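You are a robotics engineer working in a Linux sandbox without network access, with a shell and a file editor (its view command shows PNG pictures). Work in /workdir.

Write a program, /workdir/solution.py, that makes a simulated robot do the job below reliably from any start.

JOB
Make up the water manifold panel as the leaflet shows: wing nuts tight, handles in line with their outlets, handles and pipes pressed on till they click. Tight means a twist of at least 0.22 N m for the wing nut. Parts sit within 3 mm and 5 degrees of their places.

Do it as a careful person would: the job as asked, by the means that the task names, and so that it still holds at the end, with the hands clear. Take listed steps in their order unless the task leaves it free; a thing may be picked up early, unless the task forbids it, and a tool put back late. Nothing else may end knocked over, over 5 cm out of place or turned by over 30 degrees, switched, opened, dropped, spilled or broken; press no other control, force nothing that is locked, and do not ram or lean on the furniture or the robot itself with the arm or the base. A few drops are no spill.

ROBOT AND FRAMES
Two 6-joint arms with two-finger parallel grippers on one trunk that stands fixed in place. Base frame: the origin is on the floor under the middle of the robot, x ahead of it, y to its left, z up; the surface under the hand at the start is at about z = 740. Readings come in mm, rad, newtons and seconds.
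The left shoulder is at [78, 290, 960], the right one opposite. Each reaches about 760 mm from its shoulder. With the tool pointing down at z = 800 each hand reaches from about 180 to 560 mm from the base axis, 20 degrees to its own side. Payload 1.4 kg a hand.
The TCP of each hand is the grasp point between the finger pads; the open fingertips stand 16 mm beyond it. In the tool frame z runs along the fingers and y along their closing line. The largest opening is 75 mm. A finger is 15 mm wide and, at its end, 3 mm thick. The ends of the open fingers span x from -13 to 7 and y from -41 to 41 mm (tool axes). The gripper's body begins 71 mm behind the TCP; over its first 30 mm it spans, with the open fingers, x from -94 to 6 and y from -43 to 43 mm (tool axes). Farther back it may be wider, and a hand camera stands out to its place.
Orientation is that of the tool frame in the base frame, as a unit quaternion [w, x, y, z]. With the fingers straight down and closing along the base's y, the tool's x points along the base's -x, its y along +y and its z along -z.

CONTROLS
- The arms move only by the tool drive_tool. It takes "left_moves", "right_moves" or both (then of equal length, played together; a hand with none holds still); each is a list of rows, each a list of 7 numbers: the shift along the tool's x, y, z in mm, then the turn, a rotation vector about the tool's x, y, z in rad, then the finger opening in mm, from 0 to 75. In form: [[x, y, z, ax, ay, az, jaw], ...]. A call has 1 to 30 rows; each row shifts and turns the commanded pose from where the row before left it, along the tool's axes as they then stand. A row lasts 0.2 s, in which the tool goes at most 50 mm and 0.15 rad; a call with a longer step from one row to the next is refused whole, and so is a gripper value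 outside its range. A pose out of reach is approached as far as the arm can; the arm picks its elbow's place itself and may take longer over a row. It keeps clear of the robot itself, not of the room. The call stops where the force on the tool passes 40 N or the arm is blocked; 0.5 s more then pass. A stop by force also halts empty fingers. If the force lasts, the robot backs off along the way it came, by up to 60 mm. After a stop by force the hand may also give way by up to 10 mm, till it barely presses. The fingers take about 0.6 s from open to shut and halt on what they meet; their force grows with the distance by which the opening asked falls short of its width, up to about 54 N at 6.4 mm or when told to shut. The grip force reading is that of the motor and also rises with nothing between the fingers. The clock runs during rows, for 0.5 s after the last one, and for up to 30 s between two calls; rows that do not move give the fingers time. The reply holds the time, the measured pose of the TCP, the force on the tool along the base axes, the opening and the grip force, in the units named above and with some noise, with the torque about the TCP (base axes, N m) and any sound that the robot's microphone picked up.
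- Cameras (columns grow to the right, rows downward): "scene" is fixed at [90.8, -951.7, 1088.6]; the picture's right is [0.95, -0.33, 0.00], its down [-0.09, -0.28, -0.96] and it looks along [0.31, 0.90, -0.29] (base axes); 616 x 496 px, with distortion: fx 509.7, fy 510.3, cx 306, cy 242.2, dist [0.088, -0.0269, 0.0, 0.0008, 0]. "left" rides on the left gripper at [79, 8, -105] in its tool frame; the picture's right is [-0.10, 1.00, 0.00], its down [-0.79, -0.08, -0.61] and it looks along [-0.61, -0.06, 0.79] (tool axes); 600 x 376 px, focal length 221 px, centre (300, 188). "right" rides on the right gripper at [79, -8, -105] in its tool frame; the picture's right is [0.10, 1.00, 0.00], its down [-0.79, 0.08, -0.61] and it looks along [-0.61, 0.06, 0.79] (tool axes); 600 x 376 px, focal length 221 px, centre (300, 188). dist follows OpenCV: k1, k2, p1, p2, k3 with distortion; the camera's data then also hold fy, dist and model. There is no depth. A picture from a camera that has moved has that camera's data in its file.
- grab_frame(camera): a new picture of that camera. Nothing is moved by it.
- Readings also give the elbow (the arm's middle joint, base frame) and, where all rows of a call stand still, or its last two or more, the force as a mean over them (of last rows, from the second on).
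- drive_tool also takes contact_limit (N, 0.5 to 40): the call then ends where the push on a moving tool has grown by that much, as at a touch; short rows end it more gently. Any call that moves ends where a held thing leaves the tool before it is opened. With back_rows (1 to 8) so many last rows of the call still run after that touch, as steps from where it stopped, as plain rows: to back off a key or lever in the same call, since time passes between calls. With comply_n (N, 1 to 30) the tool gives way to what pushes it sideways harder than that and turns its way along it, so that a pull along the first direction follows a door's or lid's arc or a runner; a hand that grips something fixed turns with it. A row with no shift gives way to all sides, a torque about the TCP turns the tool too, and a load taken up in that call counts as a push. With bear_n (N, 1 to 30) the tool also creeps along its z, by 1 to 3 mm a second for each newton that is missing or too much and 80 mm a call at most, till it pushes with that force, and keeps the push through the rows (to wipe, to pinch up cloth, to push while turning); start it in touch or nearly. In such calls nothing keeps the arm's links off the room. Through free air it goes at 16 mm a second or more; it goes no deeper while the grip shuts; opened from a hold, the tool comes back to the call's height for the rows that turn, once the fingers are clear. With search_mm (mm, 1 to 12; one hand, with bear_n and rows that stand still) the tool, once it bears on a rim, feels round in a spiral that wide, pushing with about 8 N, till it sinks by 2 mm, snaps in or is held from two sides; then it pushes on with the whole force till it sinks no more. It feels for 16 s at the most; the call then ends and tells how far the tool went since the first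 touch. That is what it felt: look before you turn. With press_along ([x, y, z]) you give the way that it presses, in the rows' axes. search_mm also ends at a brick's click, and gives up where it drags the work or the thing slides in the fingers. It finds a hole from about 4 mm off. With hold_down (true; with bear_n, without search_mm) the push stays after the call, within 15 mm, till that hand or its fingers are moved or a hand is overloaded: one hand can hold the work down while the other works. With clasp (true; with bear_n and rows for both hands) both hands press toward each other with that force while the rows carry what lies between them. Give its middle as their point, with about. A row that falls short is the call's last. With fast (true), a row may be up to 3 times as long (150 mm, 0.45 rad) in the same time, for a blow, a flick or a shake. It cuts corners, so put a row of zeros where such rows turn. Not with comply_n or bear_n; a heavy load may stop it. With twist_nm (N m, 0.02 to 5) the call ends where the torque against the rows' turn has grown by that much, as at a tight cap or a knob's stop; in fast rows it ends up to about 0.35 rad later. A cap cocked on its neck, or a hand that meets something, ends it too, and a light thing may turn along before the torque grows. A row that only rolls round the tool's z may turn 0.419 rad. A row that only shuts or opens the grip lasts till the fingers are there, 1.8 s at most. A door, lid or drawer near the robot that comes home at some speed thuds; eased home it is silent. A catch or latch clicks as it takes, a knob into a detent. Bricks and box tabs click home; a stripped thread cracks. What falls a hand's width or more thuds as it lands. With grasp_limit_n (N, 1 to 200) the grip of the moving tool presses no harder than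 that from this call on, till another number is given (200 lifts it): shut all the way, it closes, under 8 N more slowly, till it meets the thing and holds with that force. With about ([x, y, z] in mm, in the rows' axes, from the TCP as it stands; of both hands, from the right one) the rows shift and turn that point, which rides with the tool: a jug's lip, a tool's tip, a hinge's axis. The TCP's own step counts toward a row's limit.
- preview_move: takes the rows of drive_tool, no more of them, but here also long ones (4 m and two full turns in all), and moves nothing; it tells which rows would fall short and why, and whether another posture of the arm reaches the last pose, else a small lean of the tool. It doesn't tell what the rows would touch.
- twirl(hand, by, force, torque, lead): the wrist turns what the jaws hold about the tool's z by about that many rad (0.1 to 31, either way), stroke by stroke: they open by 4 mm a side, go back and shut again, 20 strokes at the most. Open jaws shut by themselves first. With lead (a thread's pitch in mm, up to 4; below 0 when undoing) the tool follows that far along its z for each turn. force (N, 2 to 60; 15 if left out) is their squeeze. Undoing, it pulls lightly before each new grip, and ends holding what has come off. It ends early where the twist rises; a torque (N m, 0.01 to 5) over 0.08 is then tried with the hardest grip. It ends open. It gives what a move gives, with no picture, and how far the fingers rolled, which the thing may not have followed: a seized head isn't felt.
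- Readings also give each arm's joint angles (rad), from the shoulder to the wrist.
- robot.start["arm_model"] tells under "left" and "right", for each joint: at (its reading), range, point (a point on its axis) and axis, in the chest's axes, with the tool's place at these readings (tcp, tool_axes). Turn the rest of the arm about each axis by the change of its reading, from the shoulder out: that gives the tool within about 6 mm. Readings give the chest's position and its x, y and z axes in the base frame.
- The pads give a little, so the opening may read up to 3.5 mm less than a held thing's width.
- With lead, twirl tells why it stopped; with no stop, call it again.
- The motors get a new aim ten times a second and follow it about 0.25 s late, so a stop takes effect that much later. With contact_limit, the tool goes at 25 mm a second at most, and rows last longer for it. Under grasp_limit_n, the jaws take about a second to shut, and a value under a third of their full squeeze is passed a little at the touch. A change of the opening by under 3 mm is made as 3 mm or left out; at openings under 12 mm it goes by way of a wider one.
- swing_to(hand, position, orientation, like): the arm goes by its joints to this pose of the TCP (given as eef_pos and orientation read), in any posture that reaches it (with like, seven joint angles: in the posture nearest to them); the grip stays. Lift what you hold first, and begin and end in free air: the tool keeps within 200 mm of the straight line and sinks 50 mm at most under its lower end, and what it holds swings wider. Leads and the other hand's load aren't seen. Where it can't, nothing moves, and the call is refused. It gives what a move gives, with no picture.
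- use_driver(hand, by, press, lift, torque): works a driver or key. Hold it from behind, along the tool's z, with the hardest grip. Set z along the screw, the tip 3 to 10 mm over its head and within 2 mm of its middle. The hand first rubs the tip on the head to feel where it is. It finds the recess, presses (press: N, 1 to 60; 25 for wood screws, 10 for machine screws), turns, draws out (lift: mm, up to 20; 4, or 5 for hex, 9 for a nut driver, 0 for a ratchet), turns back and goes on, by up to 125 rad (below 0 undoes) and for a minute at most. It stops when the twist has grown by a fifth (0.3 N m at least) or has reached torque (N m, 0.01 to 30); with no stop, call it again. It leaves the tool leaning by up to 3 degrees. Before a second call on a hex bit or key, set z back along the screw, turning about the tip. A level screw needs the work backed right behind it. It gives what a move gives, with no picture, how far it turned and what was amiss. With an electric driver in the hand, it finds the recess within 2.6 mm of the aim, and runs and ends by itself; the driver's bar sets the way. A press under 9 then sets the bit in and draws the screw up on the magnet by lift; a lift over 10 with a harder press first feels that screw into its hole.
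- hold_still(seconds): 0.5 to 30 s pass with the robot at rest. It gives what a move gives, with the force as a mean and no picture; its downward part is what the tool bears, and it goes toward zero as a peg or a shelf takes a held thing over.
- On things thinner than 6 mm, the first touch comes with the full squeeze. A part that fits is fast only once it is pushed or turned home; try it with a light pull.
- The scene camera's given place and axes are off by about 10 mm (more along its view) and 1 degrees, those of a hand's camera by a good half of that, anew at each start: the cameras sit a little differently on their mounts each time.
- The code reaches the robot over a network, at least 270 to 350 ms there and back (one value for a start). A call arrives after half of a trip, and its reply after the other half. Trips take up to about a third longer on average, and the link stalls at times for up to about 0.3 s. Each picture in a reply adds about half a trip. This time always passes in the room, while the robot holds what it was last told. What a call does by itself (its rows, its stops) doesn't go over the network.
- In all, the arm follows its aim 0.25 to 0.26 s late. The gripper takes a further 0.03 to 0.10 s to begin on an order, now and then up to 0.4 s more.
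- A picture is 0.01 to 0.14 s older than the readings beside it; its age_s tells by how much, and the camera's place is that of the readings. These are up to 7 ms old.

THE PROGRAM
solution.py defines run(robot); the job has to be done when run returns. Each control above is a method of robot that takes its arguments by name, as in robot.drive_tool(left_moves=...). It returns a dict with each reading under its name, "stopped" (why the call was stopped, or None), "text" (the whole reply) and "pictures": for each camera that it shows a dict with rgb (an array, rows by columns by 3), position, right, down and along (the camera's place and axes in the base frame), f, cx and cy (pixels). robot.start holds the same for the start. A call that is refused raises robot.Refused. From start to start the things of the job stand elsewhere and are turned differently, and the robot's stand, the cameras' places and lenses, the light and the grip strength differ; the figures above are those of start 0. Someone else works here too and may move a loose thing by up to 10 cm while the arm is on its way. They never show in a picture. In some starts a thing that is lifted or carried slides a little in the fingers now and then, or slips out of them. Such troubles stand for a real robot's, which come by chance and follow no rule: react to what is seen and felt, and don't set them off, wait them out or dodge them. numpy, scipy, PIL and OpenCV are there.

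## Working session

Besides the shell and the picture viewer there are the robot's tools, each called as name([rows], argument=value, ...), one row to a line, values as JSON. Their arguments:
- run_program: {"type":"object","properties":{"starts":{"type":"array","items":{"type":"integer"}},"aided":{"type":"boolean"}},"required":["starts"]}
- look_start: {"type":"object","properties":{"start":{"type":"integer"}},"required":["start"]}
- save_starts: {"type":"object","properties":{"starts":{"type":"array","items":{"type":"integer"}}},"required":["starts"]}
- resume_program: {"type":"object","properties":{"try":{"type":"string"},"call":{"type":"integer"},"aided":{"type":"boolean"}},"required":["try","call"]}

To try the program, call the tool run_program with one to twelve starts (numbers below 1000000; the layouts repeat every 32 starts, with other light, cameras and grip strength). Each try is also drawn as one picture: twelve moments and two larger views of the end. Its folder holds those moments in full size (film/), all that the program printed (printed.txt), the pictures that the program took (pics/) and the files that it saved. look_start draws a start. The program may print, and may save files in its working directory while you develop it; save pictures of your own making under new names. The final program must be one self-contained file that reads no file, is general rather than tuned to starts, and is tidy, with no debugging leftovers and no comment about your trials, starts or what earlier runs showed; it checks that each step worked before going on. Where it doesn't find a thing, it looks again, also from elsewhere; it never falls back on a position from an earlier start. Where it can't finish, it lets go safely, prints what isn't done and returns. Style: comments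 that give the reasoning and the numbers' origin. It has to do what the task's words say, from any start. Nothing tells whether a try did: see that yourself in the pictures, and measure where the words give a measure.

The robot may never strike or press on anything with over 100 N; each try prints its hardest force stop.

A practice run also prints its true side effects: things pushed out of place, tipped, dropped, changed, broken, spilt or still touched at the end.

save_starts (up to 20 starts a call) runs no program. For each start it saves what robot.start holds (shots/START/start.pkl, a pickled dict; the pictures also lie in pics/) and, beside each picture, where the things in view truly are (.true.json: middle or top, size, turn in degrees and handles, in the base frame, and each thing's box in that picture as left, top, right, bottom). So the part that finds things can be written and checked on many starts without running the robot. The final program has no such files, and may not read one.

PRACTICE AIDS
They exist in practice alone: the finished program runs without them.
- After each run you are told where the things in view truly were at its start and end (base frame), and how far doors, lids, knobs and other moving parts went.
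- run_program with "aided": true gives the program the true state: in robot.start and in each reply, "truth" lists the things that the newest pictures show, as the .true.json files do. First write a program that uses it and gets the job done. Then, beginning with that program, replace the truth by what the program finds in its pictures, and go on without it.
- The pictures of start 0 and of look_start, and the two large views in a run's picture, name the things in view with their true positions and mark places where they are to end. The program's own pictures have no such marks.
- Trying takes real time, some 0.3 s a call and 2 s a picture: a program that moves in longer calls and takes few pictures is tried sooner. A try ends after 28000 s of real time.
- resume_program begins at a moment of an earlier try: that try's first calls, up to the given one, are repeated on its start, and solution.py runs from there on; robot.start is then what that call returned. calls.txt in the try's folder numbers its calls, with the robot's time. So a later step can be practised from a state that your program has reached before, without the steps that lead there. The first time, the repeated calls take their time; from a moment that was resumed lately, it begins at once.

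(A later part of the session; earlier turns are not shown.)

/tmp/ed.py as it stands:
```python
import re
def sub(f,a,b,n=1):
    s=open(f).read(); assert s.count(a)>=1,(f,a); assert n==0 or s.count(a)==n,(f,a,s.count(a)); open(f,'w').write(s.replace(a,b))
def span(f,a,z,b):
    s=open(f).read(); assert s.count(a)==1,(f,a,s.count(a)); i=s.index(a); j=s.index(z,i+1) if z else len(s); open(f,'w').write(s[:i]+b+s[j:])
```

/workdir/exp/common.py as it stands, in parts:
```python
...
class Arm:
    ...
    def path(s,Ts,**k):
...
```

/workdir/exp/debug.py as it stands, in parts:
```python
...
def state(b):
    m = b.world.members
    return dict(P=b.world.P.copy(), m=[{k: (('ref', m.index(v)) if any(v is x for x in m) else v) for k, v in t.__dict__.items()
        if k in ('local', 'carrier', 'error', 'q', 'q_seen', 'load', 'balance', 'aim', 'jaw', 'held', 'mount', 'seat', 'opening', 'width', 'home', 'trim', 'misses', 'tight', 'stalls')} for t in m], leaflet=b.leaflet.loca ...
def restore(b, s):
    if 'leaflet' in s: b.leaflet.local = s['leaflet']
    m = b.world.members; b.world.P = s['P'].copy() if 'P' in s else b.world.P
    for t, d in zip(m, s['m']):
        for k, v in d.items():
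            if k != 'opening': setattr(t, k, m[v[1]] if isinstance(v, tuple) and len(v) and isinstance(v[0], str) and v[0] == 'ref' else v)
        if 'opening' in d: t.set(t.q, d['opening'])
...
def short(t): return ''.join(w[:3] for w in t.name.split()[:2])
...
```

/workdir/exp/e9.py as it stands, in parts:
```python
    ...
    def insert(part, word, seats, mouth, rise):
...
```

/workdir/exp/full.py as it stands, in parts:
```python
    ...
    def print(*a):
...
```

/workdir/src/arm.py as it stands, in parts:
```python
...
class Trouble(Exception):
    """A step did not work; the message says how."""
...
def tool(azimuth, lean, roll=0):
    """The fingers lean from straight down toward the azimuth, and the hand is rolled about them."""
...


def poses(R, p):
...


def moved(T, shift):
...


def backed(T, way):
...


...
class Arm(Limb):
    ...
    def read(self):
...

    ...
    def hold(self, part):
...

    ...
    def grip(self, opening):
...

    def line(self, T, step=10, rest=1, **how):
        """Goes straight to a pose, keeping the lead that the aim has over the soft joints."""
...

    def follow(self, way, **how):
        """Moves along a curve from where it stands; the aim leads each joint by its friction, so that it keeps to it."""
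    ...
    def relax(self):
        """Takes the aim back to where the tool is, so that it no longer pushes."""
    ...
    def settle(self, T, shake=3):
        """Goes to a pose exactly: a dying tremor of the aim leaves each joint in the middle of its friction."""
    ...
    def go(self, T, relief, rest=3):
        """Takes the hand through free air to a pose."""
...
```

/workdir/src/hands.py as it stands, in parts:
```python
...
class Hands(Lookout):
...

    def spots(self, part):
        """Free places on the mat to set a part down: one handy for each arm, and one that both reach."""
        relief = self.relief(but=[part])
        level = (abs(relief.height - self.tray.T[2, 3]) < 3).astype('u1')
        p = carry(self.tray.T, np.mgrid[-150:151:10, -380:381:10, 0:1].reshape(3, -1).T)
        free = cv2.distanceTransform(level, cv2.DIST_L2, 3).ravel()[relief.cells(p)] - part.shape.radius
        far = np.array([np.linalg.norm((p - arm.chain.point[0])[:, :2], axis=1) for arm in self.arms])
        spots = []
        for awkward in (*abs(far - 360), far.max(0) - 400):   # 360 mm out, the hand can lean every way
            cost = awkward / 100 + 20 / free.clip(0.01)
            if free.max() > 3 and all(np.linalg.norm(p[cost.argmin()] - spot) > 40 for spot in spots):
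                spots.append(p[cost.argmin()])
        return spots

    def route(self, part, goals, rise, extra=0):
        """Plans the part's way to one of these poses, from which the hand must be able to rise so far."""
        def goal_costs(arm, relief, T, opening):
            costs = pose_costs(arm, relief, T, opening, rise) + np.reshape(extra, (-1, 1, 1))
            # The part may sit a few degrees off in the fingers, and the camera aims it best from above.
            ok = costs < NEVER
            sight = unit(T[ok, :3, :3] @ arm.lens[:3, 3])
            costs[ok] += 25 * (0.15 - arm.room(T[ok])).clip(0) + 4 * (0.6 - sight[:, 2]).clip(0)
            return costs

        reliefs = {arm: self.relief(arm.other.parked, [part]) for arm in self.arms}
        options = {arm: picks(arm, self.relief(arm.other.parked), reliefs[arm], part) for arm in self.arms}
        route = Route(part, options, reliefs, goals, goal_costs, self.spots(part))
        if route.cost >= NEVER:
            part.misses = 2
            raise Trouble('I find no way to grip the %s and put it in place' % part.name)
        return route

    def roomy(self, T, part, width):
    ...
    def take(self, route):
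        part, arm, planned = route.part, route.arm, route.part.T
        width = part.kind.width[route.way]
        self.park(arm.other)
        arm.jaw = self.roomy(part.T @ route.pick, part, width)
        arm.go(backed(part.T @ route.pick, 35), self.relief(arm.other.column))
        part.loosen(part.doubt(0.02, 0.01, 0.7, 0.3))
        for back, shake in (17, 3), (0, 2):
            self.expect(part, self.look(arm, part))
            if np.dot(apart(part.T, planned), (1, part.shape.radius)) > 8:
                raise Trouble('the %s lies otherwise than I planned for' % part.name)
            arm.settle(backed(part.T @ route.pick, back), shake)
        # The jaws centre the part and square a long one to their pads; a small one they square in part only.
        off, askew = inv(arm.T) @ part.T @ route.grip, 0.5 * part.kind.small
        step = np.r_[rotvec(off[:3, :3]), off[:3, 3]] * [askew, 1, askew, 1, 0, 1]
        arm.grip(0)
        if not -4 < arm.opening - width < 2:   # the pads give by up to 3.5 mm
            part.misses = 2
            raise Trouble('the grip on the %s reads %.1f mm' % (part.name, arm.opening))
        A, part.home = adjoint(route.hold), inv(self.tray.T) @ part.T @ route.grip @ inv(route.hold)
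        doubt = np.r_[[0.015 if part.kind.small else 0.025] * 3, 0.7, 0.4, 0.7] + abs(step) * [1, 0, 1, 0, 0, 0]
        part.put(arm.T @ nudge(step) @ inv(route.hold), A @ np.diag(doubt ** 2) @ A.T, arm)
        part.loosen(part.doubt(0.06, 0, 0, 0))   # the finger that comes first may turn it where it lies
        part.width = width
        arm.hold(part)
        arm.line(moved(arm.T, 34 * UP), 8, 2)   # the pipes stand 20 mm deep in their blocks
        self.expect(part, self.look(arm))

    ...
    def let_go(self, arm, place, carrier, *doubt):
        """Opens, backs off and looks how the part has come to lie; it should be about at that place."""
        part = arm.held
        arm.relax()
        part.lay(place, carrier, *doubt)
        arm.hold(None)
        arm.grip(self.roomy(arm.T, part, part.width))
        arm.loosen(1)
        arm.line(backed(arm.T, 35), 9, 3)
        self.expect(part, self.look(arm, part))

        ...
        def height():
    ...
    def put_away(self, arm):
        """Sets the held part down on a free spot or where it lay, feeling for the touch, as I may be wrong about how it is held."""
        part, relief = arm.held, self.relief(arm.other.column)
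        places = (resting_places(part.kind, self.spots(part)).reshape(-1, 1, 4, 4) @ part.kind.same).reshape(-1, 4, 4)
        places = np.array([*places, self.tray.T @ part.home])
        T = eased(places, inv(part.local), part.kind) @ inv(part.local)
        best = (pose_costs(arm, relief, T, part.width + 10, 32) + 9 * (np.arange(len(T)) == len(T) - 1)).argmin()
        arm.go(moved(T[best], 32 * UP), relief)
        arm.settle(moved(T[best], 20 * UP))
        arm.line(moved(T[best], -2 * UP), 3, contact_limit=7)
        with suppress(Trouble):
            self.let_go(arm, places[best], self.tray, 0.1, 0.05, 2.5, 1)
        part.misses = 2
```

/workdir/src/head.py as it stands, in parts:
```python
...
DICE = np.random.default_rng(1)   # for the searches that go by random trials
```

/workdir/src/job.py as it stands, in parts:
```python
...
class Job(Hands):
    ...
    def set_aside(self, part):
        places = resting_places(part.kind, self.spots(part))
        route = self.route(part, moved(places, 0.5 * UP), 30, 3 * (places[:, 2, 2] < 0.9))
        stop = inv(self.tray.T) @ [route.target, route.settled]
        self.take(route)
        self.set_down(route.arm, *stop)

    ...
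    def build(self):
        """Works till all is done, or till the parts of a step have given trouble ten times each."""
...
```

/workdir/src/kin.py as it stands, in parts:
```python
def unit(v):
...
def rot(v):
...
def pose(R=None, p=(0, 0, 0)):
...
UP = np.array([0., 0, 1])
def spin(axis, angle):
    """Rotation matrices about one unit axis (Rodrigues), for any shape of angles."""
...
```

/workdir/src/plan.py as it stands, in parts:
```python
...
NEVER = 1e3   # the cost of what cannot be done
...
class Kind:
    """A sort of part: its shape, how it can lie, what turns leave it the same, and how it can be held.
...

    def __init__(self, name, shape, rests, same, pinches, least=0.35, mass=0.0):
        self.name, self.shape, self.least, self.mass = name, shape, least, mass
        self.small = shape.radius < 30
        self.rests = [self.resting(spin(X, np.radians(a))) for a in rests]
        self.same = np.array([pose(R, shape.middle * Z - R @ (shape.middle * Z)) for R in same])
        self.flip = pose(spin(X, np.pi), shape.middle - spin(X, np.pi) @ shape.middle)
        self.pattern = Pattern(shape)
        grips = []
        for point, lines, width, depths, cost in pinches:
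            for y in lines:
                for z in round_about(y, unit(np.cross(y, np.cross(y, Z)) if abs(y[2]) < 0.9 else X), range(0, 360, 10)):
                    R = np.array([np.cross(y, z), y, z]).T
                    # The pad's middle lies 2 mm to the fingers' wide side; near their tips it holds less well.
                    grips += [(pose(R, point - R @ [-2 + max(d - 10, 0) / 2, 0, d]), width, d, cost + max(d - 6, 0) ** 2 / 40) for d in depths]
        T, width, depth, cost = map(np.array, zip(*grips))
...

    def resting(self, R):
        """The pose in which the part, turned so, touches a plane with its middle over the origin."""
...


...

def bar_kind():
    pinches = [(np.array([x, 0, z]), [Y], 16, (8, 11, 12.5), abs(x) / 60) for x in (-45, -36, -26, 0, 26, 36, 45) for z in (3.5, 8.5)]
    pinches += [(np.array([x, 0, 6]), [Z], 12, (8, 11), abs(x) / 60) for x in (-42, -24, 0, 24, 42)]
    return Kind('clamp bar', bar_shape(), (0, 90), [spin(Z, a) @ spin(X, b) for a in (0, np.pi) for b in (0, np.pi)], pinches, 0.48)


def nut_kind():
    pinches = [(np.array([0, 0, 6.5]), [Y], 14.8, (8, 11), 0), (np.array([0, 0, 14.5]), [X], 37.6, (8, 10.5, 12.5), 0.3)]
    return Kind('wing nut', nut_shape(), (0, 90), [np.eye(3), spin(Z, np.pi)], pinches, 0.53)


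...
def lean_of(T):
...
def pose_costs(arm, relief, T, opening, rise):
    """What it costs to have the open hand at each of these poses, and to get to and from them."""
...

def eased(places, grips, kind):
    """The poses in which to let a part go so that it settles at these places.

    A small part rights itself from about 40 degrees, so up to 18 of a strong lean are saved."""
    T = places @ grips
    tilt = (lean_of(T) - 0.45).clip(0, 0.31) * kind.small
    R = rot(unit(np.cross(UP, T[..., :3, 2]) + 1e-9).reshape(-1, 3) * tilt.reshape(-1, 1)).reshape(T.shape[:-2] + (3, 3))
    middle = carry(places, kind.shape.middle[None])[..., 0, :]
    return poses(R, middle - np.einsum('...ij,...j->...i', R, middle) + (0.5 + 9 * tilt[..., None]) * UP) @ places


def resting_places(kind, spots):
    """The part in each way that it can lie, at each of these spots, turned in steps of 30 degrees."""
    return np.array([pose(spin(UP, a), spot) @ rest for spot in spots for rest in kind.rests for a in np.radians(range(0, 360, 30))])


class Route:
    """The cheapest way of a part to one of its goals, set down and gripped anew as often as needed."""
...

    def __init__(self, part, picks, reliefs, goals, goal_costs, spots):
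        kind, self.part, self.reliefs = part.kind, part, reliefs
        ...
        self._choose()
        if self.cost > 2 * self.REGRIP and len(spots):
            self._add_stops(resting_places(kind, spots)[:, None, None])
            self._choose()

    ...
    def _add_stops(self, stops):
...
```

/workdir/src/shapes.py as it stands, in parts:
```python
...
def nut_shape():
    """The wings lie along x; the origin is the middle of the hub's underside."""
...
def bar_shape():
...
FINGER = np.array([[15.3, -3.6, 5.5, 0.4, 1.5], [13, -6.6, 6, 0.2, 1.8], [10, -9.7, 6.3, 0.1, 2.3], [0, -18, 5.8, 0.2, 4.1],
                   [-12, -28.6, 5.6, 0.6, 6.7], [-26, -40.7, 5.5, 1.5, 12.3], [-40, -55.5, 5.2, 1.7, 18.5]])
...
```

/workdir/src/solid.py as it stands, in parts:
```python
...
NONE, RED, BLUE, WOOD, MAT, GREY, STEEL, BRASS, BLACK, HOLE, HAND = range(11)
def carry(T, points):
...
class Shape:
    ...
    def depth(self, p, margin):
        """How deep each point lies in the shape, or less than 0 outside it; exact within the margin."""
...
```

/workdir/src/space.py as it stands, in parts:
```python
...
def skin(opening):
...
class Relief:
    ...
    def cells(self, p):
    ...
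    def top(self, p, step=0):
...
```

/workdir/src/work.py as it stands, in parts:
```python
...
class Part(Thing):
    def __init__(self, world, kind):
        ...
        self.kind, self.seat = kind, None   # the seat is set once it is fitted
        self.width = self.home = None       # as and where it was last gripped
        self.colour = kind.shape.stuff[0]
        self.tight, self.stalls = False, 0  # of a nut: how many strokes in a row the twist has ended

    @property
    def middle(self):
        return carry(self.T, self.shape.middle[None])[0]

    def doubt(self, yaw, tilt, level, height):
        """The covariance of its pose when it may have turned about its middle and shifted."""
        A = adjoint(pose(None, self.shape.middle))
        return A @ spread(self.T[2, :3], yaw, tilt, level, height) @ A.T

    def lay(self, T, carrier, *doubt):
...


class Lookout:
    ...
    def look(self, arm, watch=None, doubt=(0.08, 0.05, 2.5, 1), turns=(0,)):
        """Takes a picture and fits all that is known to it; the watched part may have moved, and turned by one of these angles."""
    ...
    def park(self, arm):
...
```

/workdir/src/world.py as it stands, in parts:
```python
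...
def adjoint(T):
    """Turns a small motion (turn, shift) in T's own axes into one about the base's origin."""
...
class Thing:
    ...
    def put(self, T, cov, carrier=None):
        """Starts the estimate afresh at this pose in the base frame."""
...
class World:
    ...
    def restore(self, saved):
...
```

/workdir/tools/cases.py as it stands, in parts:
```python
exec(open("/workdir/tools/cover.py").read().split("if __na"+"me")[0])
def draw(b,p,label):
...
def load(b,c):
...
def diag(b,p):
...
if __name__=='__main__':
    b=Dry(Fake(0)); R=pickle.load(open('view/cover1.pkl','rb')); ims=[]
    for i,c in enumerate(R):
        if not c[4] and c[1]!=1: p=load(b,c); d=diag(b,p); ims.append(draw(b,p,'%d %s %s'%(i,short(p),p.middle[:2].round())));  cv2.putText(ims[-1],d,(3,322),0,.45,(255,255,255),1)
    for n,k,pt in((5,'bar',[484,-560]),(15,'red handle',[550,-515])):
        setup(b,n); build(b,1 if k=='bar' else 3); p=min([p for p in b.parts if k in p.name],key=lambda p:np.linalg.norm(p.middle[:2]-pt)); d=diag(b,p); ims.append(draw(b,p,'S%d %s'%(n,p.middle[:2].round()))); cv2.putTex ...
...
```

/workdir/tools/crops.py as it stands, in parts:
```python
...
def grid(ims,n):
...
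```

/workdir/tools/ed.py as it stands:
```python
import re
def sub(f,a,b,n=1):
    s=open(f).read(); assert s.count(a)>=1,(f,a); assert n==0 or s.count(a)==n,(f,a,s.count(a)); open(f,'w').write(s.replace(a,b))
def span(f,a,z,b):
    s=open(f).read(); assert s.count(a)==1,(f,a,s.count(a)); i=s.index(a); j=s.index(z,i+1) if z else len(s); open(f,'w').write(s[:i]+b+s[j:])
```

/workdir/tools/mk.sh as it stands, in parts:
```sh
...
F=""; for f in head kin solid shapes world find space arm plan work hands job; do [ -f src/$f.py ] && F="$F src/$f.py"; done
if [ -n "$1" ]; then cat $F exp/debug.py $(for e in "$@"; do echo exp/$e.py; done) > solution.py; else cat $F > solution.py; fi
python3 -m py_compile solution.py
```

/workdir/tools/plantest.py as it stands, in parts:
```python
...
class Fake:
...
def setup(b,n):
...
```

View /workdir/view/a.png

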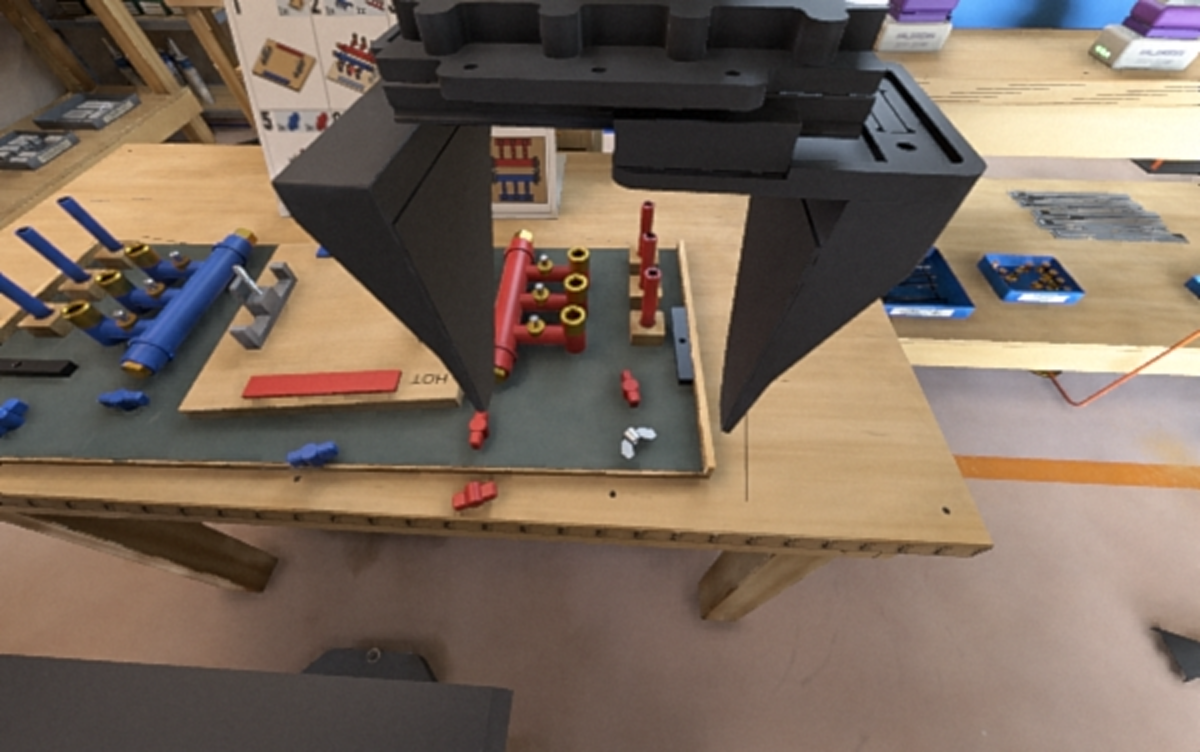

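```bash
cd /workdir; cat > /tmp/e1.py <<'E'
import sys; sys.path.insert(0,'/workdir/tools')
from ed import *
P,H,W,J='src/plan.py','src/hands.py','src/work.py','src/job.py'
# 1 grips
sub(P,"""    pinches = [(np.array([0, 0, 6.5]), [Y], 14.8, (8, 11), 0), (np.array([0, 0, 14.5]), [X], 37.6, (8, 10.5, 12.5), 0.3)]
    return Kind('wing nut', nut_shape(), (0, 90), """,
"""    # The wings' tips slope, so the very ends of the fingers are good for turning it but hardly for lifting it.
    pinches = [(np.array([0, 0, 6.5]), [Y], 14.8, (8, 11), 0), (np.array([0, 0, 13.5]), [X], 37.6, (8, 10.5), 0.3),
               (np.array([0, 0, 14.5]), [X], 37.6, (12.5,), 7)]
    return Kind('wing nut', nut_shape(), (0, 90, 180), """)
span(P,"def bar_kind():","def nut_kind","""def bar_kind():
    pinches = [(np.array([x, 0, z]), [Y], 16, depths, abs(x) / 60 + cost) for x in (-45, -36, -26, 0, 26, 36, 45) for z in (3.5, 8.5)
               for depths, cost in (((8, 11), 0), ((12.5,), 3))]
    pinches += [(np.array([x, 0, 6]), [Z], 12, (8, 11, 12.5), abs(x) / 60) for x in (-42, -24, 0, 24, 42)]
    same = [spin(Z, a) @ spin(X, b) for a in (0, np.pi) for b in (0, np.pi)]
    return Kind('clamp bar', bar_shape(), (0, 90), same, pinches, 0.48, topples=True)


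""")
sub(P,"least=0.35, mass=0.0):\n        self.name, self.shape, self.least, self.mass = name, shape, least, mass","least=0.35, mass=0.0, topples=False):\n        self.name, self.shape, self.least, self.mass, self.topples = name, shape, least, mass, topples")
sub(P,"""    def resting(self, R):""","""    def distrust(self, way):
        \"\"\"A grip has failed: from now on it and those like it cost more.\"\"\"
        alike = (self.grips[:, :, :3, 2] @ self.grips[way, 0, :3, 2] > 0.9).any(1)
        self.cost += 2 * (alike & (self.width == self.width[way]) & (self.depth >= self.depth[way]))

    def resting(self, R):""")
span(P,"def eased(","def resting_places",'''def eased(places, grips, kind):
    """The poses in which to let a part go so that it settles at these places.

    A small part rights itself from about 40 degrees, so up to 18 of a strong lean are saved.
    A bar that was taken up on its edge is let go 43 degrees from flat; it falls flat from 53."""
    T = places @ grips
    axis, tilt = unit(np.cross(UP, T[..., :3, 2]) + 1e-9), (lean_of(T) - 0.45).clip(0, 0.31) * kind.small
    if kind.topples:
        axis = places[..., :3, 0] * np.sign((places[..., :3, 0] * axis).sum(-1, keepdims=True))
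        tilt = 0.75 * (abs(T[..., 2, 1] * places[..., 2, 2]) > 0.9)
    R = rot((axis * tilt[..., None]).reshape(-1, 3)).reshape(T.shape[:-2] + (3, 3))
    middle = carry(places, kind.shape.middle[None])[..., 0, :]
    return poses(R, middle - np.einsum('...ij,...j->...i', R, middle) + (0.5 + 10 * tilt[..., None]) * UP) @ places


''')
# 4 stops
sub(P,"def __init__(self, part, picks, reliefs, goals, goal_costs, spots):","def __init__(self, part, picks, reliefs, goals, goal_costs, stops):")
sub(P,"""and len(spots):
            self._add_stops(resting_places(kind, spots)[:, None, None])""","""and len(stops):
            self._add_stops(stops[:, None, None])""")
span(P,"def resting_places","class Route",'''def shoves(arm, relief, bare):
    """The cost, first pose and shift of the best push of the shut fingers that takes a cornered part into the open.

    The part is what the relief has more than the bare one; I reckon that it goes straight."""
    own, count = (relief.height > bare.height).astype('f4'), 20000
    floor = np.median(bare.height[own > 0])
    free = cv2.distanceTransform((abs(bare.height - floor) < 3).astype('u1'), cv2.DIST_L2, 3).ravel().clip(0, 25)
    rim = np.argwhere(own > cv2.erode(own, None))
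    at = rim[DICE.integers(len(rim), size=count)]
    dx, dy = (slope[tuple(at.T)] for slope in np.gradient(cv2.GaussianBlur(own, (0, 0), 2)))
    # The rubber tips hold on a face while they push within about 35 degrees of square to it.
    slant, back, length, azimuth, lean, roll = DICE.uniform([-0.6, 5, 12, -np.pi, 0, -np.pi], [0.6, 14, 70, np.pi, 0.9, np.pi], (count, 6)).T
    way = spin(UP, np.arctan2(dy, dx) + slant)[:, :2, 0]
    outline = rim[::len(rim) // 40 + 1] + relief.CORNER
    gone = outline + np.linspace(0, 1, 7)[:, None, None, None] * (way * length[:, None])[:, None]
    blocked = (bare.top(gone) > floor + 3).sum(2)
    gain = free[bare.cells(gone[[0, -1]])]
    gain = np.diff(gain.min(2) + gain.mean(2), axis=0)[0]
    far = np.linalg.norm(gone[[0, -1]].mean(2) - arm.chain.point[0, :2], axis=2)
    gain -= np.diff(abs(far - 360).clip(100), axis=0)[0] / 5   # within 100 mm of 360 the hand can lean every way
    ok = np.nonzero((blocked <= blocked[0]).all(0) & (gain > 3))[0]
    tip, shift = at[ok] + relief.CORNER - way[ok] * back[ok, None], np.c_[way * (back + length)[:, None], 0 * back][ok]
    shares = np.linspace(0, 1, 9)[:, None, None]
    z = bare.top(tip + shares * shift[:, :2], 2).max(0) + 3.5
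    R = tool(azimuth, lean, roll)[ok]
    T = poses(R, np.c_[tip, z] - R @ [1, 0, FINGER[0, 0]])
    cost = np.where(z < relief.top(at[ok] + relief.CORNER, 2) - 4, pose_costs(arm, relief, T, 0, 30), NEVER)
    cost += 3 * slant[ok] ** 2 + back[ok] / 8 + length[ok] / 30 - gain[ok] / 3
    for share in shares[1:, 0]:
        able = np.nonzero(cost < NEVER / 2)[0]
        cost[able] += pose_costs(arm, bare, moved(T[able], share * shift[able]), 0, 30) / 8 * np.where(share < 1, 1, 2)
        cost[cost > NEVER / 10] = NEVER
    return min(zip(cost, T, shift), key=lambda shove: shove[0], default=(NEVER, None, None))


''')
span(H,"    def spots(self, part):","    def route(",'''    def stops(self, part):
        """The poses in which a part can be set down: in each way that it can lie, turned in steps of 30 degrees,
        on a free spot handy for each arm and one that both reach. For want of room, where it lay at first."""
        relief = self.relief(but=[part])
        level = (abs(relief.height - self.tray.T[2, 3]) < 3).astype('u1')
        p = carry(self.tray.T, np.mgrid[-150:151:10, -380:381:10, 0:1].reshape(3, -1).T)
        free = cv2.distanceTransform(level, cv2.DIST_L2, 3).ravel()[relief.cells(p)] - part.shape.radius
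        if free.max() < 3:
            return (self.tray.T @ (inv(self.tray.T) @ part.T if part.home is None else part.home))[None]
        far = np.array([np.linalg.norm((p - arm.chain.point[0])[:, :2], axis=1) for arm in self.arms])
        spots = []
        for awkward in (*abs(far - 360), far.max(0) - 400):   # 360 mm out, the hand can lean every way
            spot = p[(awkward / 100 + 20 / free.clip(0.01)).argmin()]
            if all(np.linalg.norm(spot - other) > 40 for other in spots):
                spots.append(spot)
        turns = spin(UP, np.radians(range(0, 360, 30)))
        return np.array([pose(turn, spot) @ rest for spot in spots for rest in part.kind.rests for turn in turns])

''')
sub(H,"""goal_costs, self.spots(part))
        if route.cost >= NEVER:
            part.misses = 2
            raise Trouble('I find no way to grip the %s and put it in place' % part.name)
        return route
""","""goal_costs, self.stops(part))
        if route.cost >= NEVER:   # the first time it gets a closer look, and the others go first
            part.misses, again, part.cornered = 2, part.cornered, True
            if again:
                self.shove(part)
            raise Trouble('I find no way to grip the %s and put it in place' % part.name)
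        return route

    def shove(self, part):
        \"\"\"Pushes a part that can't be gripped where it lies toward more room, if there is a way to.\"\"\"
        plans = [(*shoves(arm, self.relief(arm.other.parked), self.relief(arm.other.parked, [part])), arm) for arm in self.arms]
        cost, T, shift, arm = min(plans, key=lambda plan: plan[0])
        if cost < NEVER:
            start, arm.jaw = inv(self.tray.T) @ T, 0.0
            self.park(arm.other)
            arm.go(backed(T, 35), self.relief(arm.other.column))
            for back, shake in (17, 3), (0, 2):
                self.look(arm)
                arm.settle(backed(self.tray.T @ start, back), shake)
            arm.follow([moved(self.tray.T @ start, shift * share) for share in np.linspace(0, 1, 13)[1:]], contact_limit=18)
            arm.relax()
            arm.line(backed(moved(arm.T, -3 * unit(shift)), 35), 9, 3)
            part.lay(moved(part.T, 0.7 * shift), self.tray, 0.2, 0.02, 5, 0.5)
            part.misses = 2
""")
sub(H,"""        arm.grip(0)
        if not -4 < arm.opening - width < 2:   # the pads give by up to 3.5 mm
            part.misses = 2
""","""        arm.grip(0)
        if not -4 < arm.opening - width < 2:   # the pads give by up to 3.5 mm
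            part.misses = 2
            part.kind.distrust(route.way)
""")
sub(H,"""        A, part.home = adjoint(route.hold), inv(self.tray.T) @ part.T @ route.grip @ inv(route.hold)
""","""        A, part.home = adjoint(route.hold), inv(self.tray.T) @ part.T if part.home is None else part.home
""")
sub(H,"""        part.width = width
        arm.hold(part)
""","""        part.way, part.cornered = route.way, False
        arm.hold(part)
""")
sub(H,"""                arm.hold(None)
                part.lay(moved(""","""                arm.hold(None)
                part.kind.distrust(part.way)
                part.lay(moved(""")
span(H,"        places = (resting_places(part.kind, self.spots(part))","        arm.go(moved(T[best], 32",'''        places = (np.array([*self.stops(part), self.tray.T @ part.home])[:, None] @ part.kind.same).reshape(-1, 4, 4)
        T = eased(places, inv(part.local), part.kind) @ inv(part.local)
        last_resort = np.arange(len(T)) >= len(T) - len(part.kind.same)
        best = (pose_costs(arm, relief, T, part.width + 10, 32) + 9 * last_resort).argmin()
''')
sub(W,"""        self.width = self.home = None       # as and where it was last gripped
""","""        self.way = self.home = None         # how it was last gripped, and where first
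        self.cornered = False               # no grip was found for it where it lies
""")
sub(W,"""    @property
    def middle(self):
        return carry(self.T""","""    @property
    def width(self):
        return self.kind.width[self.way]

    @property
    def middle(self):
        return carry(self.T""")
sub(J,"places = resting_places(part.kind, self.spots(part))","places = self.stops(part)")
sub('exp/debug.py',"'opening', 'width', 'home'","'opening', 'way', 'cornered', 'home'")
sub('exp/debug.py',"if k != 'opening': setattr","if k not in ('opening', 'width'): setattr")
E
python3 /tmp/e1.py && sh tools/mk.sh full && grep -n "spots\|resting_places" src/*.py tools/*.py exp/full.py
```

```text
src/hands.py:18:        spots = []
src/hands.py:21:            if all(np.linalg.norm(spot - other) > 40 for other in spots):
src/hands.py:22:                spots.append(spot)
src/hands.py:24:        return np.array([pose(turn, spot) @ rest for spot in spots for rest in part.kind.rests for turn in turns])
```

```bash
cd /workdir; cat > /tmp/e2.py <<'E'
import sys; sys.path.insert(0,'/workdir/tools')
from ed import *
P,H,W,J='src/plan.py','src/hands.py','src/work.py','src/job.py'
span(P,"    cost += 3 * slant[ok]","    return min(zip(cost",'''    for share in shares[1:, 0]:
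        able = np.nonzero(cost < NEVER)[0]
        cost[able] = np.maximum(cost[able], pose_costs(arm, bare, moved(T[able], share * shift[able]), 0, 30))
    cost += (3 * slant ** 2 + back / 8 + length / 30 - gain / 3)[ok]
''')
sub(H,"""        if cost < NEVER:
            start, arm.jaw""","""        if cost < NEVER / 2:
            start, arm.jaw""")
E
python3 /tmp/e2.py; cat > tools/shovetest.py <<'E'
exec(open("/workdir/tools/cases.py").read().split("if __na"+"me")[0])
def plan(b,p):
    t=time.time(); plans=[(*shoves(a,b.relief(a.other.parked),b.relief(a.other.parked,[p])),a) for a in b.arms]
    return (*min(plans,key=lambda x:x[0]),time.time()-t)
def show(b,p,label,stage):
    c,T,s,a,t=plan(b,p); im=draw(b,p,label); m=p.middle[:2].astype(int)
    px=lambda q:(int(330-(q[1]-m[1]+110)*1.5),int(330-(q[0]-m[0]+110)*1.5))
    txt='none %.0fs'%t
    if c<NEVER/2:
        tip=carry(T,np.array([[1,0,15.3]]))[0]; cv2.arrowedLine(im,px(tip),px(tip+s),(0,0,255),2)
        S=carry(T,skin(0)); 
        for q in S[S[:,2]<tip[2]+25]: cv2.circle(im,px(q),1,(0,0,0),-1)
        p.put(moved(p.T,s*(1-8/np.linalg.norm(s))),0); txt='%s c%.1f lean %d %.0fs -> %s'%(a.hand[0],c,np.degrees(lean_of(T)),t,diag(b,p))
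    cv2.putText(im,txt,(3,322),0,.45,(255,255,255),1); return im
b=Dry(Fake(0)); R=pickle.load(open('view/cover1.pkl','rb')); ims=[]
for i,c in enumerate(R):
    if not c[4] and c[1]>1: p=load(b,c); ims.append(show(b,p,'%d %s'%(i,short(p)),c[1]))
for n,k,pt in((5,'bar',[484,-560]),(15,'red handle',[550,-515])):
    setup(b,n); build(b,1 if k=='bar' else 3); p=min([p for p in b.parts if k in p.name],key=lambda p:np.linalg.norm(p.middle[:2]-pt)); ims.append(show(b,p,'S%d'%n,0))
cv2.imwrite('view/a.png',cv2.resize(grid(ims,5),None,fx=.8,fy=.8,interpolation=cv2.INTER_AREA))
E
export OMP_NUM_THREADS=1; time python3 tools/shovetest.py
```

```text
real	0m40.609s
user	0m34.705s
sys	0m5.350s
```

View /workdir/view/a.png

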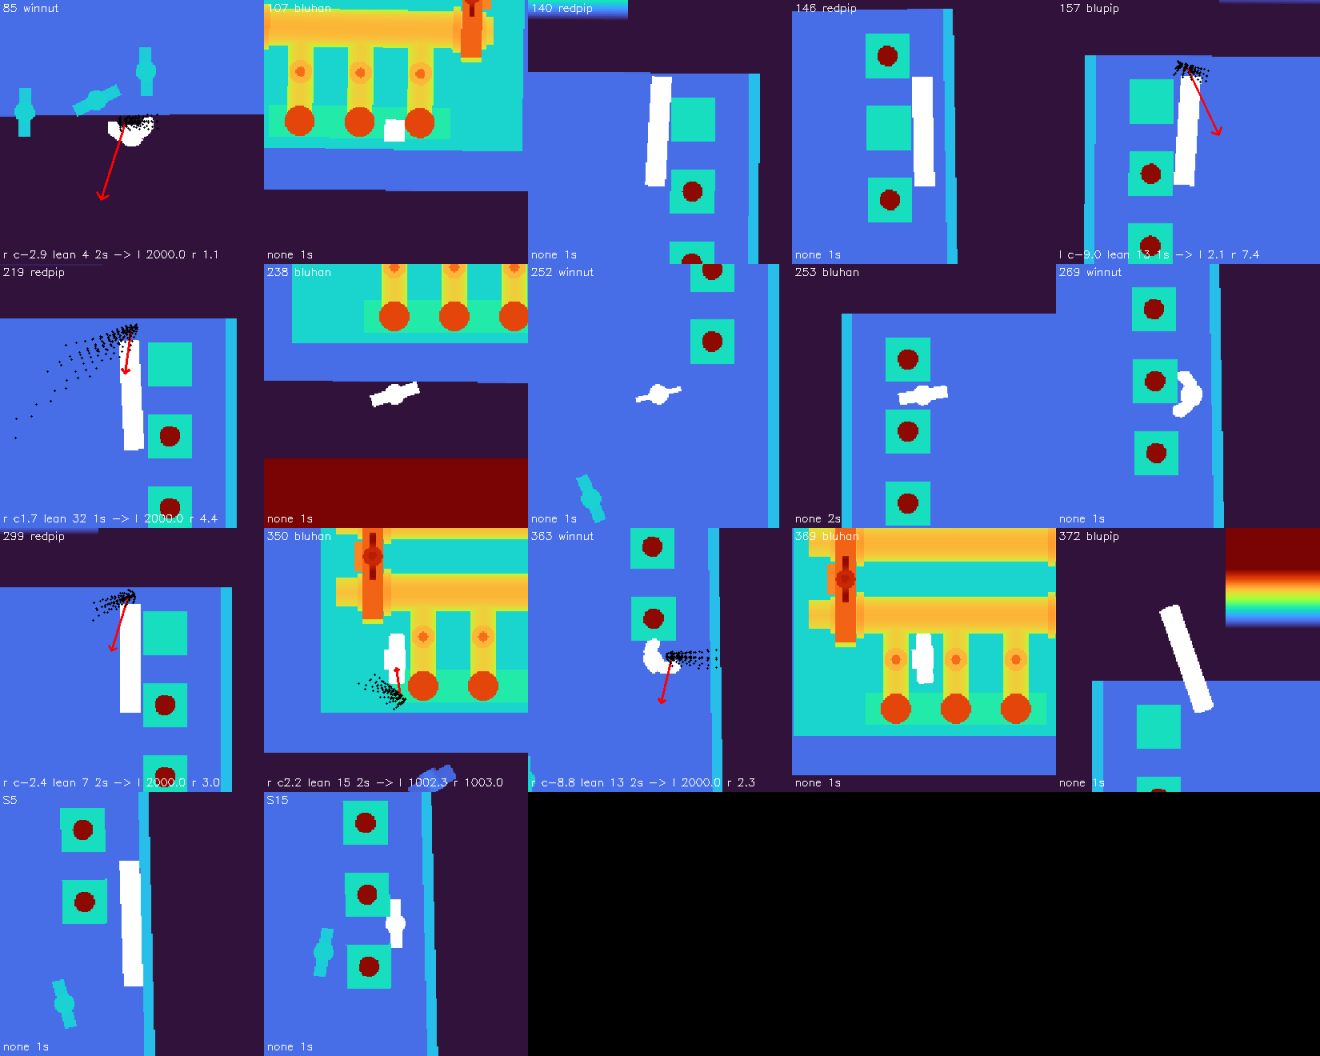

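```bash
cd /workdir; cat > /tmp/t1.py <<'E'
exec(open("/workdir/tools/cases.py").read().split("if __na"+"me")[0])
import inspect
src=open('src/plan.py').read(); s=src[src.index('def shoves'):src.index('class Route')]
s=s.replace("    for share in shares[1:, 0]:","    print(len(ok),'blocked0',blocked[0,0],'okblocked',(blocked <= blocked[0]).all(0).sum(),'gain',(gain>3).sum(),'z',(z < relief.top(at[ok] + relief.CORNER, 2) - 4).sum(),'reach',(cost<2*NEVER).sum(),'free',(cost<NEVER).sum(), np.sort(cost[cost!=NEVER])[:5])\n    for share in shares[1:, 0]:").replace("20000","200000")
exec(s)
b=Dry(Fake(0))
for n,k,pt in((5,'bar',[484,-560]),(15,'red handle',[550,-515])):
    setup(b,n); build(b,1 if k=='bar' else 3); p=min([p for p in b.parts if k in p.name],key=lambda p:np.linalg.norm(p.middle[:2]-pt)); a=b.arms[1]
    c,T,s=shoves(a,b.relief(a.other.parked),b.relief(a.other.parked,[p])); print(c,T,s)
E
export OMP_NUM_THREADS=1; time python3 /tmp/t1.py; grep -n "ROUTE red handle\|Trouble" runs/025_start15/trace.txt | head; grep -n "ROUTE clamp\|Trouble\|search clamp" runs/025_start5/trace.txt | head
```

```text
4436 blocked0 0 okblocked 6586 gain 73643 z 2671 reach 2219 free 5 [2.14 2.68 4.42 4.69 5.36]
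6.74843486527257 [[  -0.83    0.04    0.56  412.23]
 [  -0.28    0.84   -0.46 -556.76]
 [  -0.49   -0.54   -0.69  768.48]
 [   0.      0.      0.      1.  ]] [30.95 10.6   0.  ]
6898 blocked0 0 okblocked 12511 gain 26440 z 1453 reach 5750 free 0 [1002.03 1002.88 1003.06 1004.22 1005.21]
997.6698727766727 [[  -0.78   -0.57   -0.24  579.52]
 [  -0.58    0.54    0.61 -520.31]
 [  -0.22    0.62   -0.75  789.27]
 [   0.      0.      0.      1.  ]] [-43.31 -12.28   0.  ]
14:[58 89s] PRINT Trouble: I do not find the tray
347:[650 1971s] PRINT Trouble: the wing nut does not go onto its seat
415:[856 2780s] ROUTE red handle [ 373. -366.  763.] tilt 1 cost 2.6 right w 16.0 d 10 lean [30. 30.] goal 0 [ 608. -192.  811.] 1s
431:[878 2846s] ROUTE red handle [ 608. -193.  823.] tilt 2 cost 2.5 right w 16.0 d 7 lean [31. 30.] goal 0 [ 608. -193.  811.] 1s
450:[900 2924s] PRINT Trouble: the red handle is not where I thought
457:[917 2957s] ROUTE red handle [ 531. -447.  762.] tilt 1 cost 7.8 right w 39.6 d 7 lean [10. 10.] goal None [ 417. -354.  755.] 4s
470:[942 3015s] ROUTE red handle [ 418. -354.  763.] tilt 0 cost 2.6 right w 16.0 d 10 lean [30. 30.] goal 0 [ 608. -193.  811.] 1s
497:[975 3127s] ROUTE red handle [ 608. -193.  822.] tilt 2 cost 2.5 right w 16.0 d 7 lean [32. 30.] goal 0 [ 608. -193.  811.] 1s
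527:[1009 3248s] PRINT Trouble: I find no way to grip the red handle and put it in place
726:[1229 4234s] ROUTE red handle [371.   5. 763.] tilt 1 cost 2.7 right w 16.0 d 10 lean [30. 30.] goal 0 [ 610. -142.  811.] 1s
36:[72 147s]  search clamp bar [416. 147. 762.] -> [420. 150. 760.] tilt 0 0.72
37:[72 148s]  search clamp bar [253. 123. 748.] -> [282. 118. 746.] tilt 180 0.38
38:[72 149s]  search clamp bar [ 361. -511.  762.] -> [ 345. -506.  758.] tilt 168 0.39
39:[72 150s]  search clamp bar [ 283. -133.  748.] -> [ 331. -130.  762.] tilt 75 0.17
40:[72 152s]  search clamp bar [281. -45. 748.] -> [283. -45. 734.] tilt 84 0.24
41:[72 153s]  search clamp bar [ 416. -305.  780.] -> [ 384. -282.  781.] tilt 84 0.50
42:[72 154s]  search clamp bar [ 458. -400.  762.] -> [ 455. -388.  827.] tilt 49 0.43
97:[133 372s] ROUTE clamp bar [420. 153. 760.] tilt 1 cost 3.0 right w 16 d 11.0 lean [21. 20.] goal 0 [ 523. -276.  812.] 1s
132:[174 491s]  search clamp bar [ 629. -275.  780.] -> [ 616. -311.  801.] tilt 95 0.48
134:[177 497s]  search clamp bar [ 629. -275.  780.] -> [ 616. -315.  762.] tilt 90 0.49
real	0m15.816s
user	0m10.450s
sys	0m4.394s
```

```bash
cd /workdir; cat > /tmp/e3.py <<'E'
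import sys; sys.path.insert(0,'/workdir/tools')
from ed import *
P,H,W,J='src/plan.py','src/hands.py','src/work.py','src/job.py'
span(P,"def shoves(","class Route",'''def shoves(arm, relief, bare):
    """The cost, first pose and shift of the best push of the shut fingers that takes a cornered part into the open.

    The part is what the relief has more than the bare one. I reckon that it goes straight, or 2 mm aside along a wall."""
    own = (relief.height > bare.height).astype('u1')
    floor = np.median(bare.height[own > 0])
    free = cv2.distanceTransform((abs(bare.height - floor) < 3).astype('u1'), cv2.DIST_L2, 3).ravel().clip(0, 25)
    walls = cv2.erode(bare.height, np.ones((5, 5))).ravel() > floor + 3
    rim = max(cv2.findContours(own, cv2.RETR_EXTERNAL, cv2.CHAIN_APPROX_NONE)[0], key=len)[:, 0, ::-1]
    dx, dy = (slope[tuple(rim.T)] for slope in np.gradient(cv2.GaussianBlur(own.astype('f4'), (0, 0), 2)))
    rim = rim + relief.CORNER

    def rate(place, slant, back, length, *attitude):
        k = (place * (len(rim) - 1)).astype(int)
        way = spin(UP, np.arctan2(dy, dx)[k] + slant)[..., 0]
        gone = rim[::len(rim) // 40 + 1] + np.linspace(0, 1, 7)[:, None, None, None] * (way[:, :2] * length[:, None])[:, None]
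        blocked, room = walls[bare.cells(gone)].sum(2), free[bare.cells(gone[::6])]
        far = np.linalg.norm(gone[::6].mean(2) - arm.chain.point[0, :2], axis=2)
        before, after = room.min(2) + room.mean(2) - abs(far - 360).clip(100) / 5   # about 360 mm out the hand can lean every way
        tip, shift, R = np.c_[rim[k], 0 * k] - way * back[:, None], way * (back + length)[:, None], tool(*attitude)
        shares = np.linspace(0, 1, 9)
        tip[:, 2] = bare.top(tip + shares[:, None, None] * shift, 2).max(0) + 3.5
        T = poses(R, tip - R @ [1, 0, FINGER[0, 0]])
        cost = 3 * NEVER * ((blocked > blocked[0]).any(0) | (after < before + 3) | (tip[:, 2] > relief.top(rim[k], 3) - 4))
        for share in shares:
            ok = np.nonzero(cost < NEVER)[0]
            cost[ok] = np.maximum(cost[ok], pose_costs(arm, bare if share else relief, moved(T[ok], share * shift[ok]), 0, 30))
        return cost + (3 * slant ** 2 + back / 8 + length / 30 - (after - before) / 3) * (cost < NEVER), T, shift

    # The rubber tips hold on a face while they push within about 35 degrees of square to it.
    low, high = np.array([(0, 1), (-0.6, 0.6), (5, 28), (12, 70), (-4, 4), (0, 0.95), (-4, 4)]).T
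    trials = DICE.uniform(low, high, (20000, 7))
    for size in 0.08, 0.05, 0.03, 0.02, 0.01:
        best = trials[np.argsort(rate(*trials.T)[0])[:200]]
        trials = np.vstack([best, (np.repeat(best, 25, 0) + DICE.normal(size=(5000, 7)) * size * (high - low)).clip(low, high)])
    return min(zip(*rate(*trials.T)), key=lambda shove: shove[0])


''')
E
python3 /tmp/e3.py; export OMP_NUM_THREADS=1; time python3 tools/shovetest.py
```

```text
real	2m35.351s
user	2m24.761s
sys	0m9.334s
```

View /workdir/view/a.png

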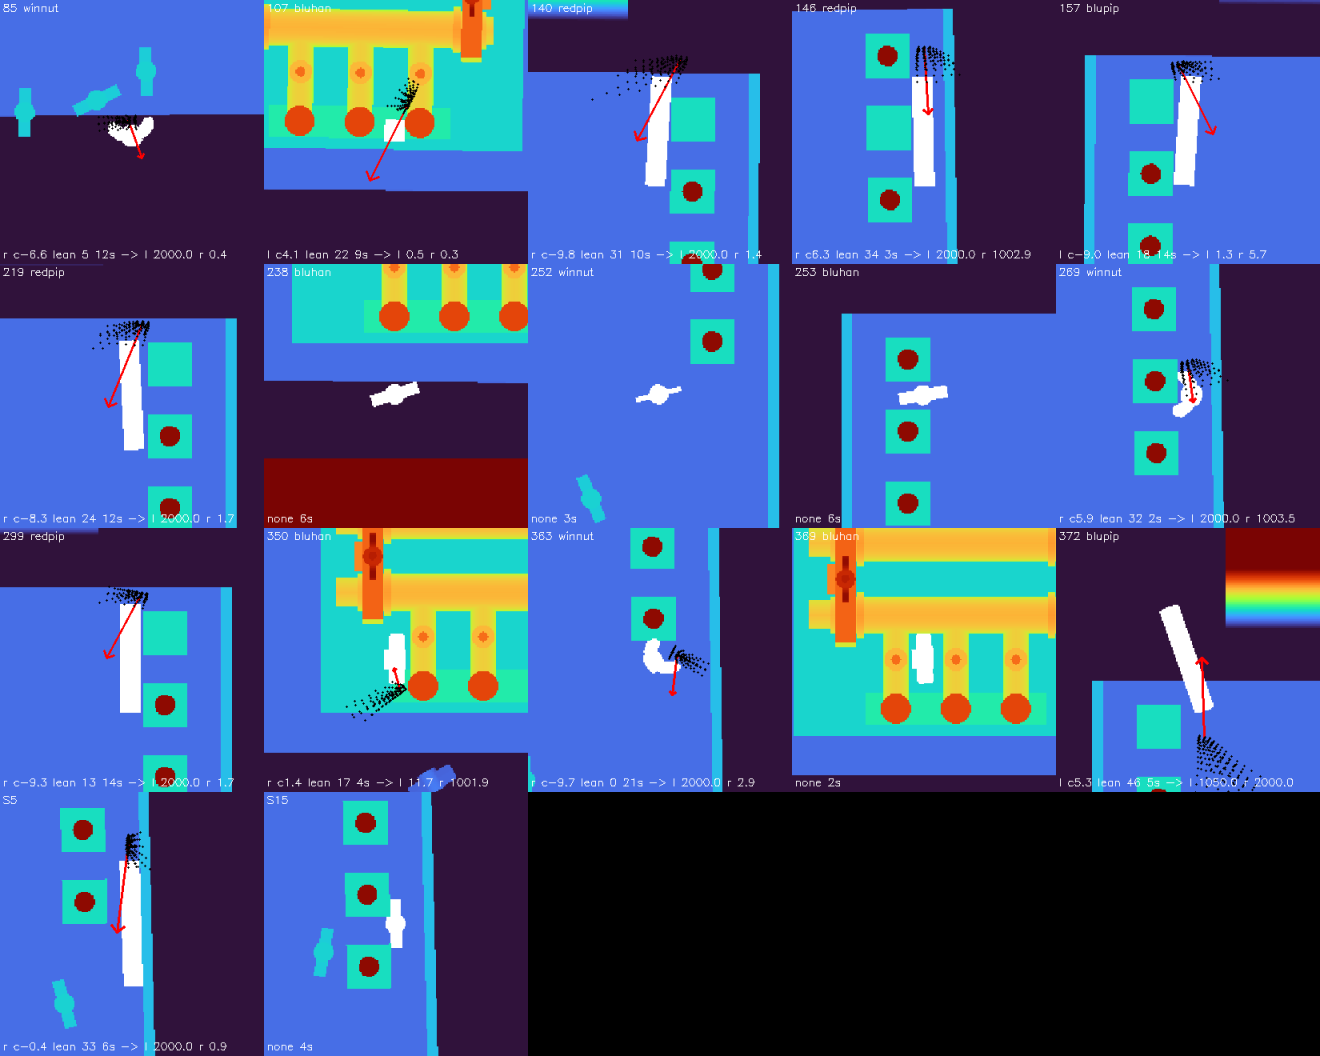

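```bash
cd /workdir; ls runs/025_start15 | tr '\n' ' '; sed -n 520,530p runs/025_start15/trace.txt | cut -c1-200; cat > /tmp/t2.py <<'E'
exec(open("/workdir/tools/shovetest.py").read().split("b=Dry(")[0])
s=pickle.load(open(sorted(glob.glob('runs/025_start15/mark_*.pkl'))[-1],'rb'))
class F: start=s['start']; Refused=KeyError
b=Dry(F); restore(b,s)
p=[p for p in b.handles[RED] if p.seat is None][0]; print(p.middle,carry(inv(b.tray.T),p.middle[None]),p.T.round(2))
src=open('src/plan.py').read(); s=src[src.index('def shoves'):src.index('class Route')]
s=s.replace("        return cost + (3","        print((cost<3*NEVER).sum(),(cost<2*NEVER).sum(),(cost<NEVER).sum(),cost.min(),(blocked > blocked[0]).any(0).mean(),(after<before+3).mean())\n        return cost + (3")
exec(s)
cv2.imwrite('view/a.png',cv2.resize(show(b,p,'S15',0),None,fx=2,fy=2))
E
export OMP_NUM_THREADS=1; python3 /tmp/t2.py
```

```text
calls.txt film.png log.pkl mark_01.pkl mark_02.pkl mark_03.pkl mark_04.pkl mark_05.pkl mark_06.pkl mark_07.pkl mark_08.pkl mark_09.pkl mark_10.pkl mark_11.pkl mark_12.pkl printed.txt solution.py trace.txt [1004 3221s]  press [ 0.4 -1.1 -3.2] t0.6 y-0.1 F [-7.01, -1.05, 18.88] lead [  0.2  -0.3 -13.1] 
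[1005 3226s]     4 {} [605.8, -204.6, 825.1] F [-7.76, -1.05, 23.61] M [-0.07, -0.3, 0.01] o 15.0  ['heard: snap']
[1005 3227s]  press [ 0.6 -2.7 -5.2] t0.9 y-0.1 F [-7.76, -1.05, 23.61] lead [  0.1   1.2 -16.1] snap
[1009 3245s]  look 190 r pan 0.75 redhan 0.63 true-est [-0.3  0.9 -0.3] yaw 1 tilt 0
[1009 3245s] CHECK red handle [ 0.1 -0.6  0.3] t0.1 y0.0 true-est [-0.3  0.9 -0.3] yaw 1 tilt 0
[1009 3245s] MARK 08
[1009 3245s] STEP fit_handle red handle
[1009 3248s] PRINT Trouble: I find no way to grip the red handle and put it in place
[1009 3248s] STEP fit_handle blue handle
[1014 3259s]  look 191 r  
[1017 3263s]  look 192 r redpip 0.38 
[ 557.9  -505.38  762.76] [[  41.63 -369.22    8.87]] [[  -1.      0.05   -0.    557.92]
 [  -0.05   -1.     -0.   -505.37]
 [  -0.     -0.      1.    754.19]
 [   0.      0.      0.      1.  ]]
209 0 0 2000.0 0.8903 0.7682
845 0 0 2000.0 0.5807692307692308 0.5682692307692307
1230 0 0 2000.0 0.4826923076923077 0.5086538461538461
1834 0 0 2000.0 0.3482692307692308 0.4151923076923077
2611 0 0 2000.0 0.215 0.3205769230769231
3805 0 0 2000.0 0.09307692307692307 0.1575
211 25 0 1004.6036279678344 0.8889 0.7811
1074 144 0 1000.1397435843944 0.48865384615384616 0.5167307692307692
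2248 1195 0 1000.0057822942733 0.18153846153846154 0.3451923076923077
3561 2723 0 1000.0057822942733 0.03307692307692308 0.19038461538461537
4154 3542 0 1000.0021360993385 0.006153846153846154 0.1271153846153846
4783 4419 0 1000.0005494236946 0.0 0.06461538461538462
```

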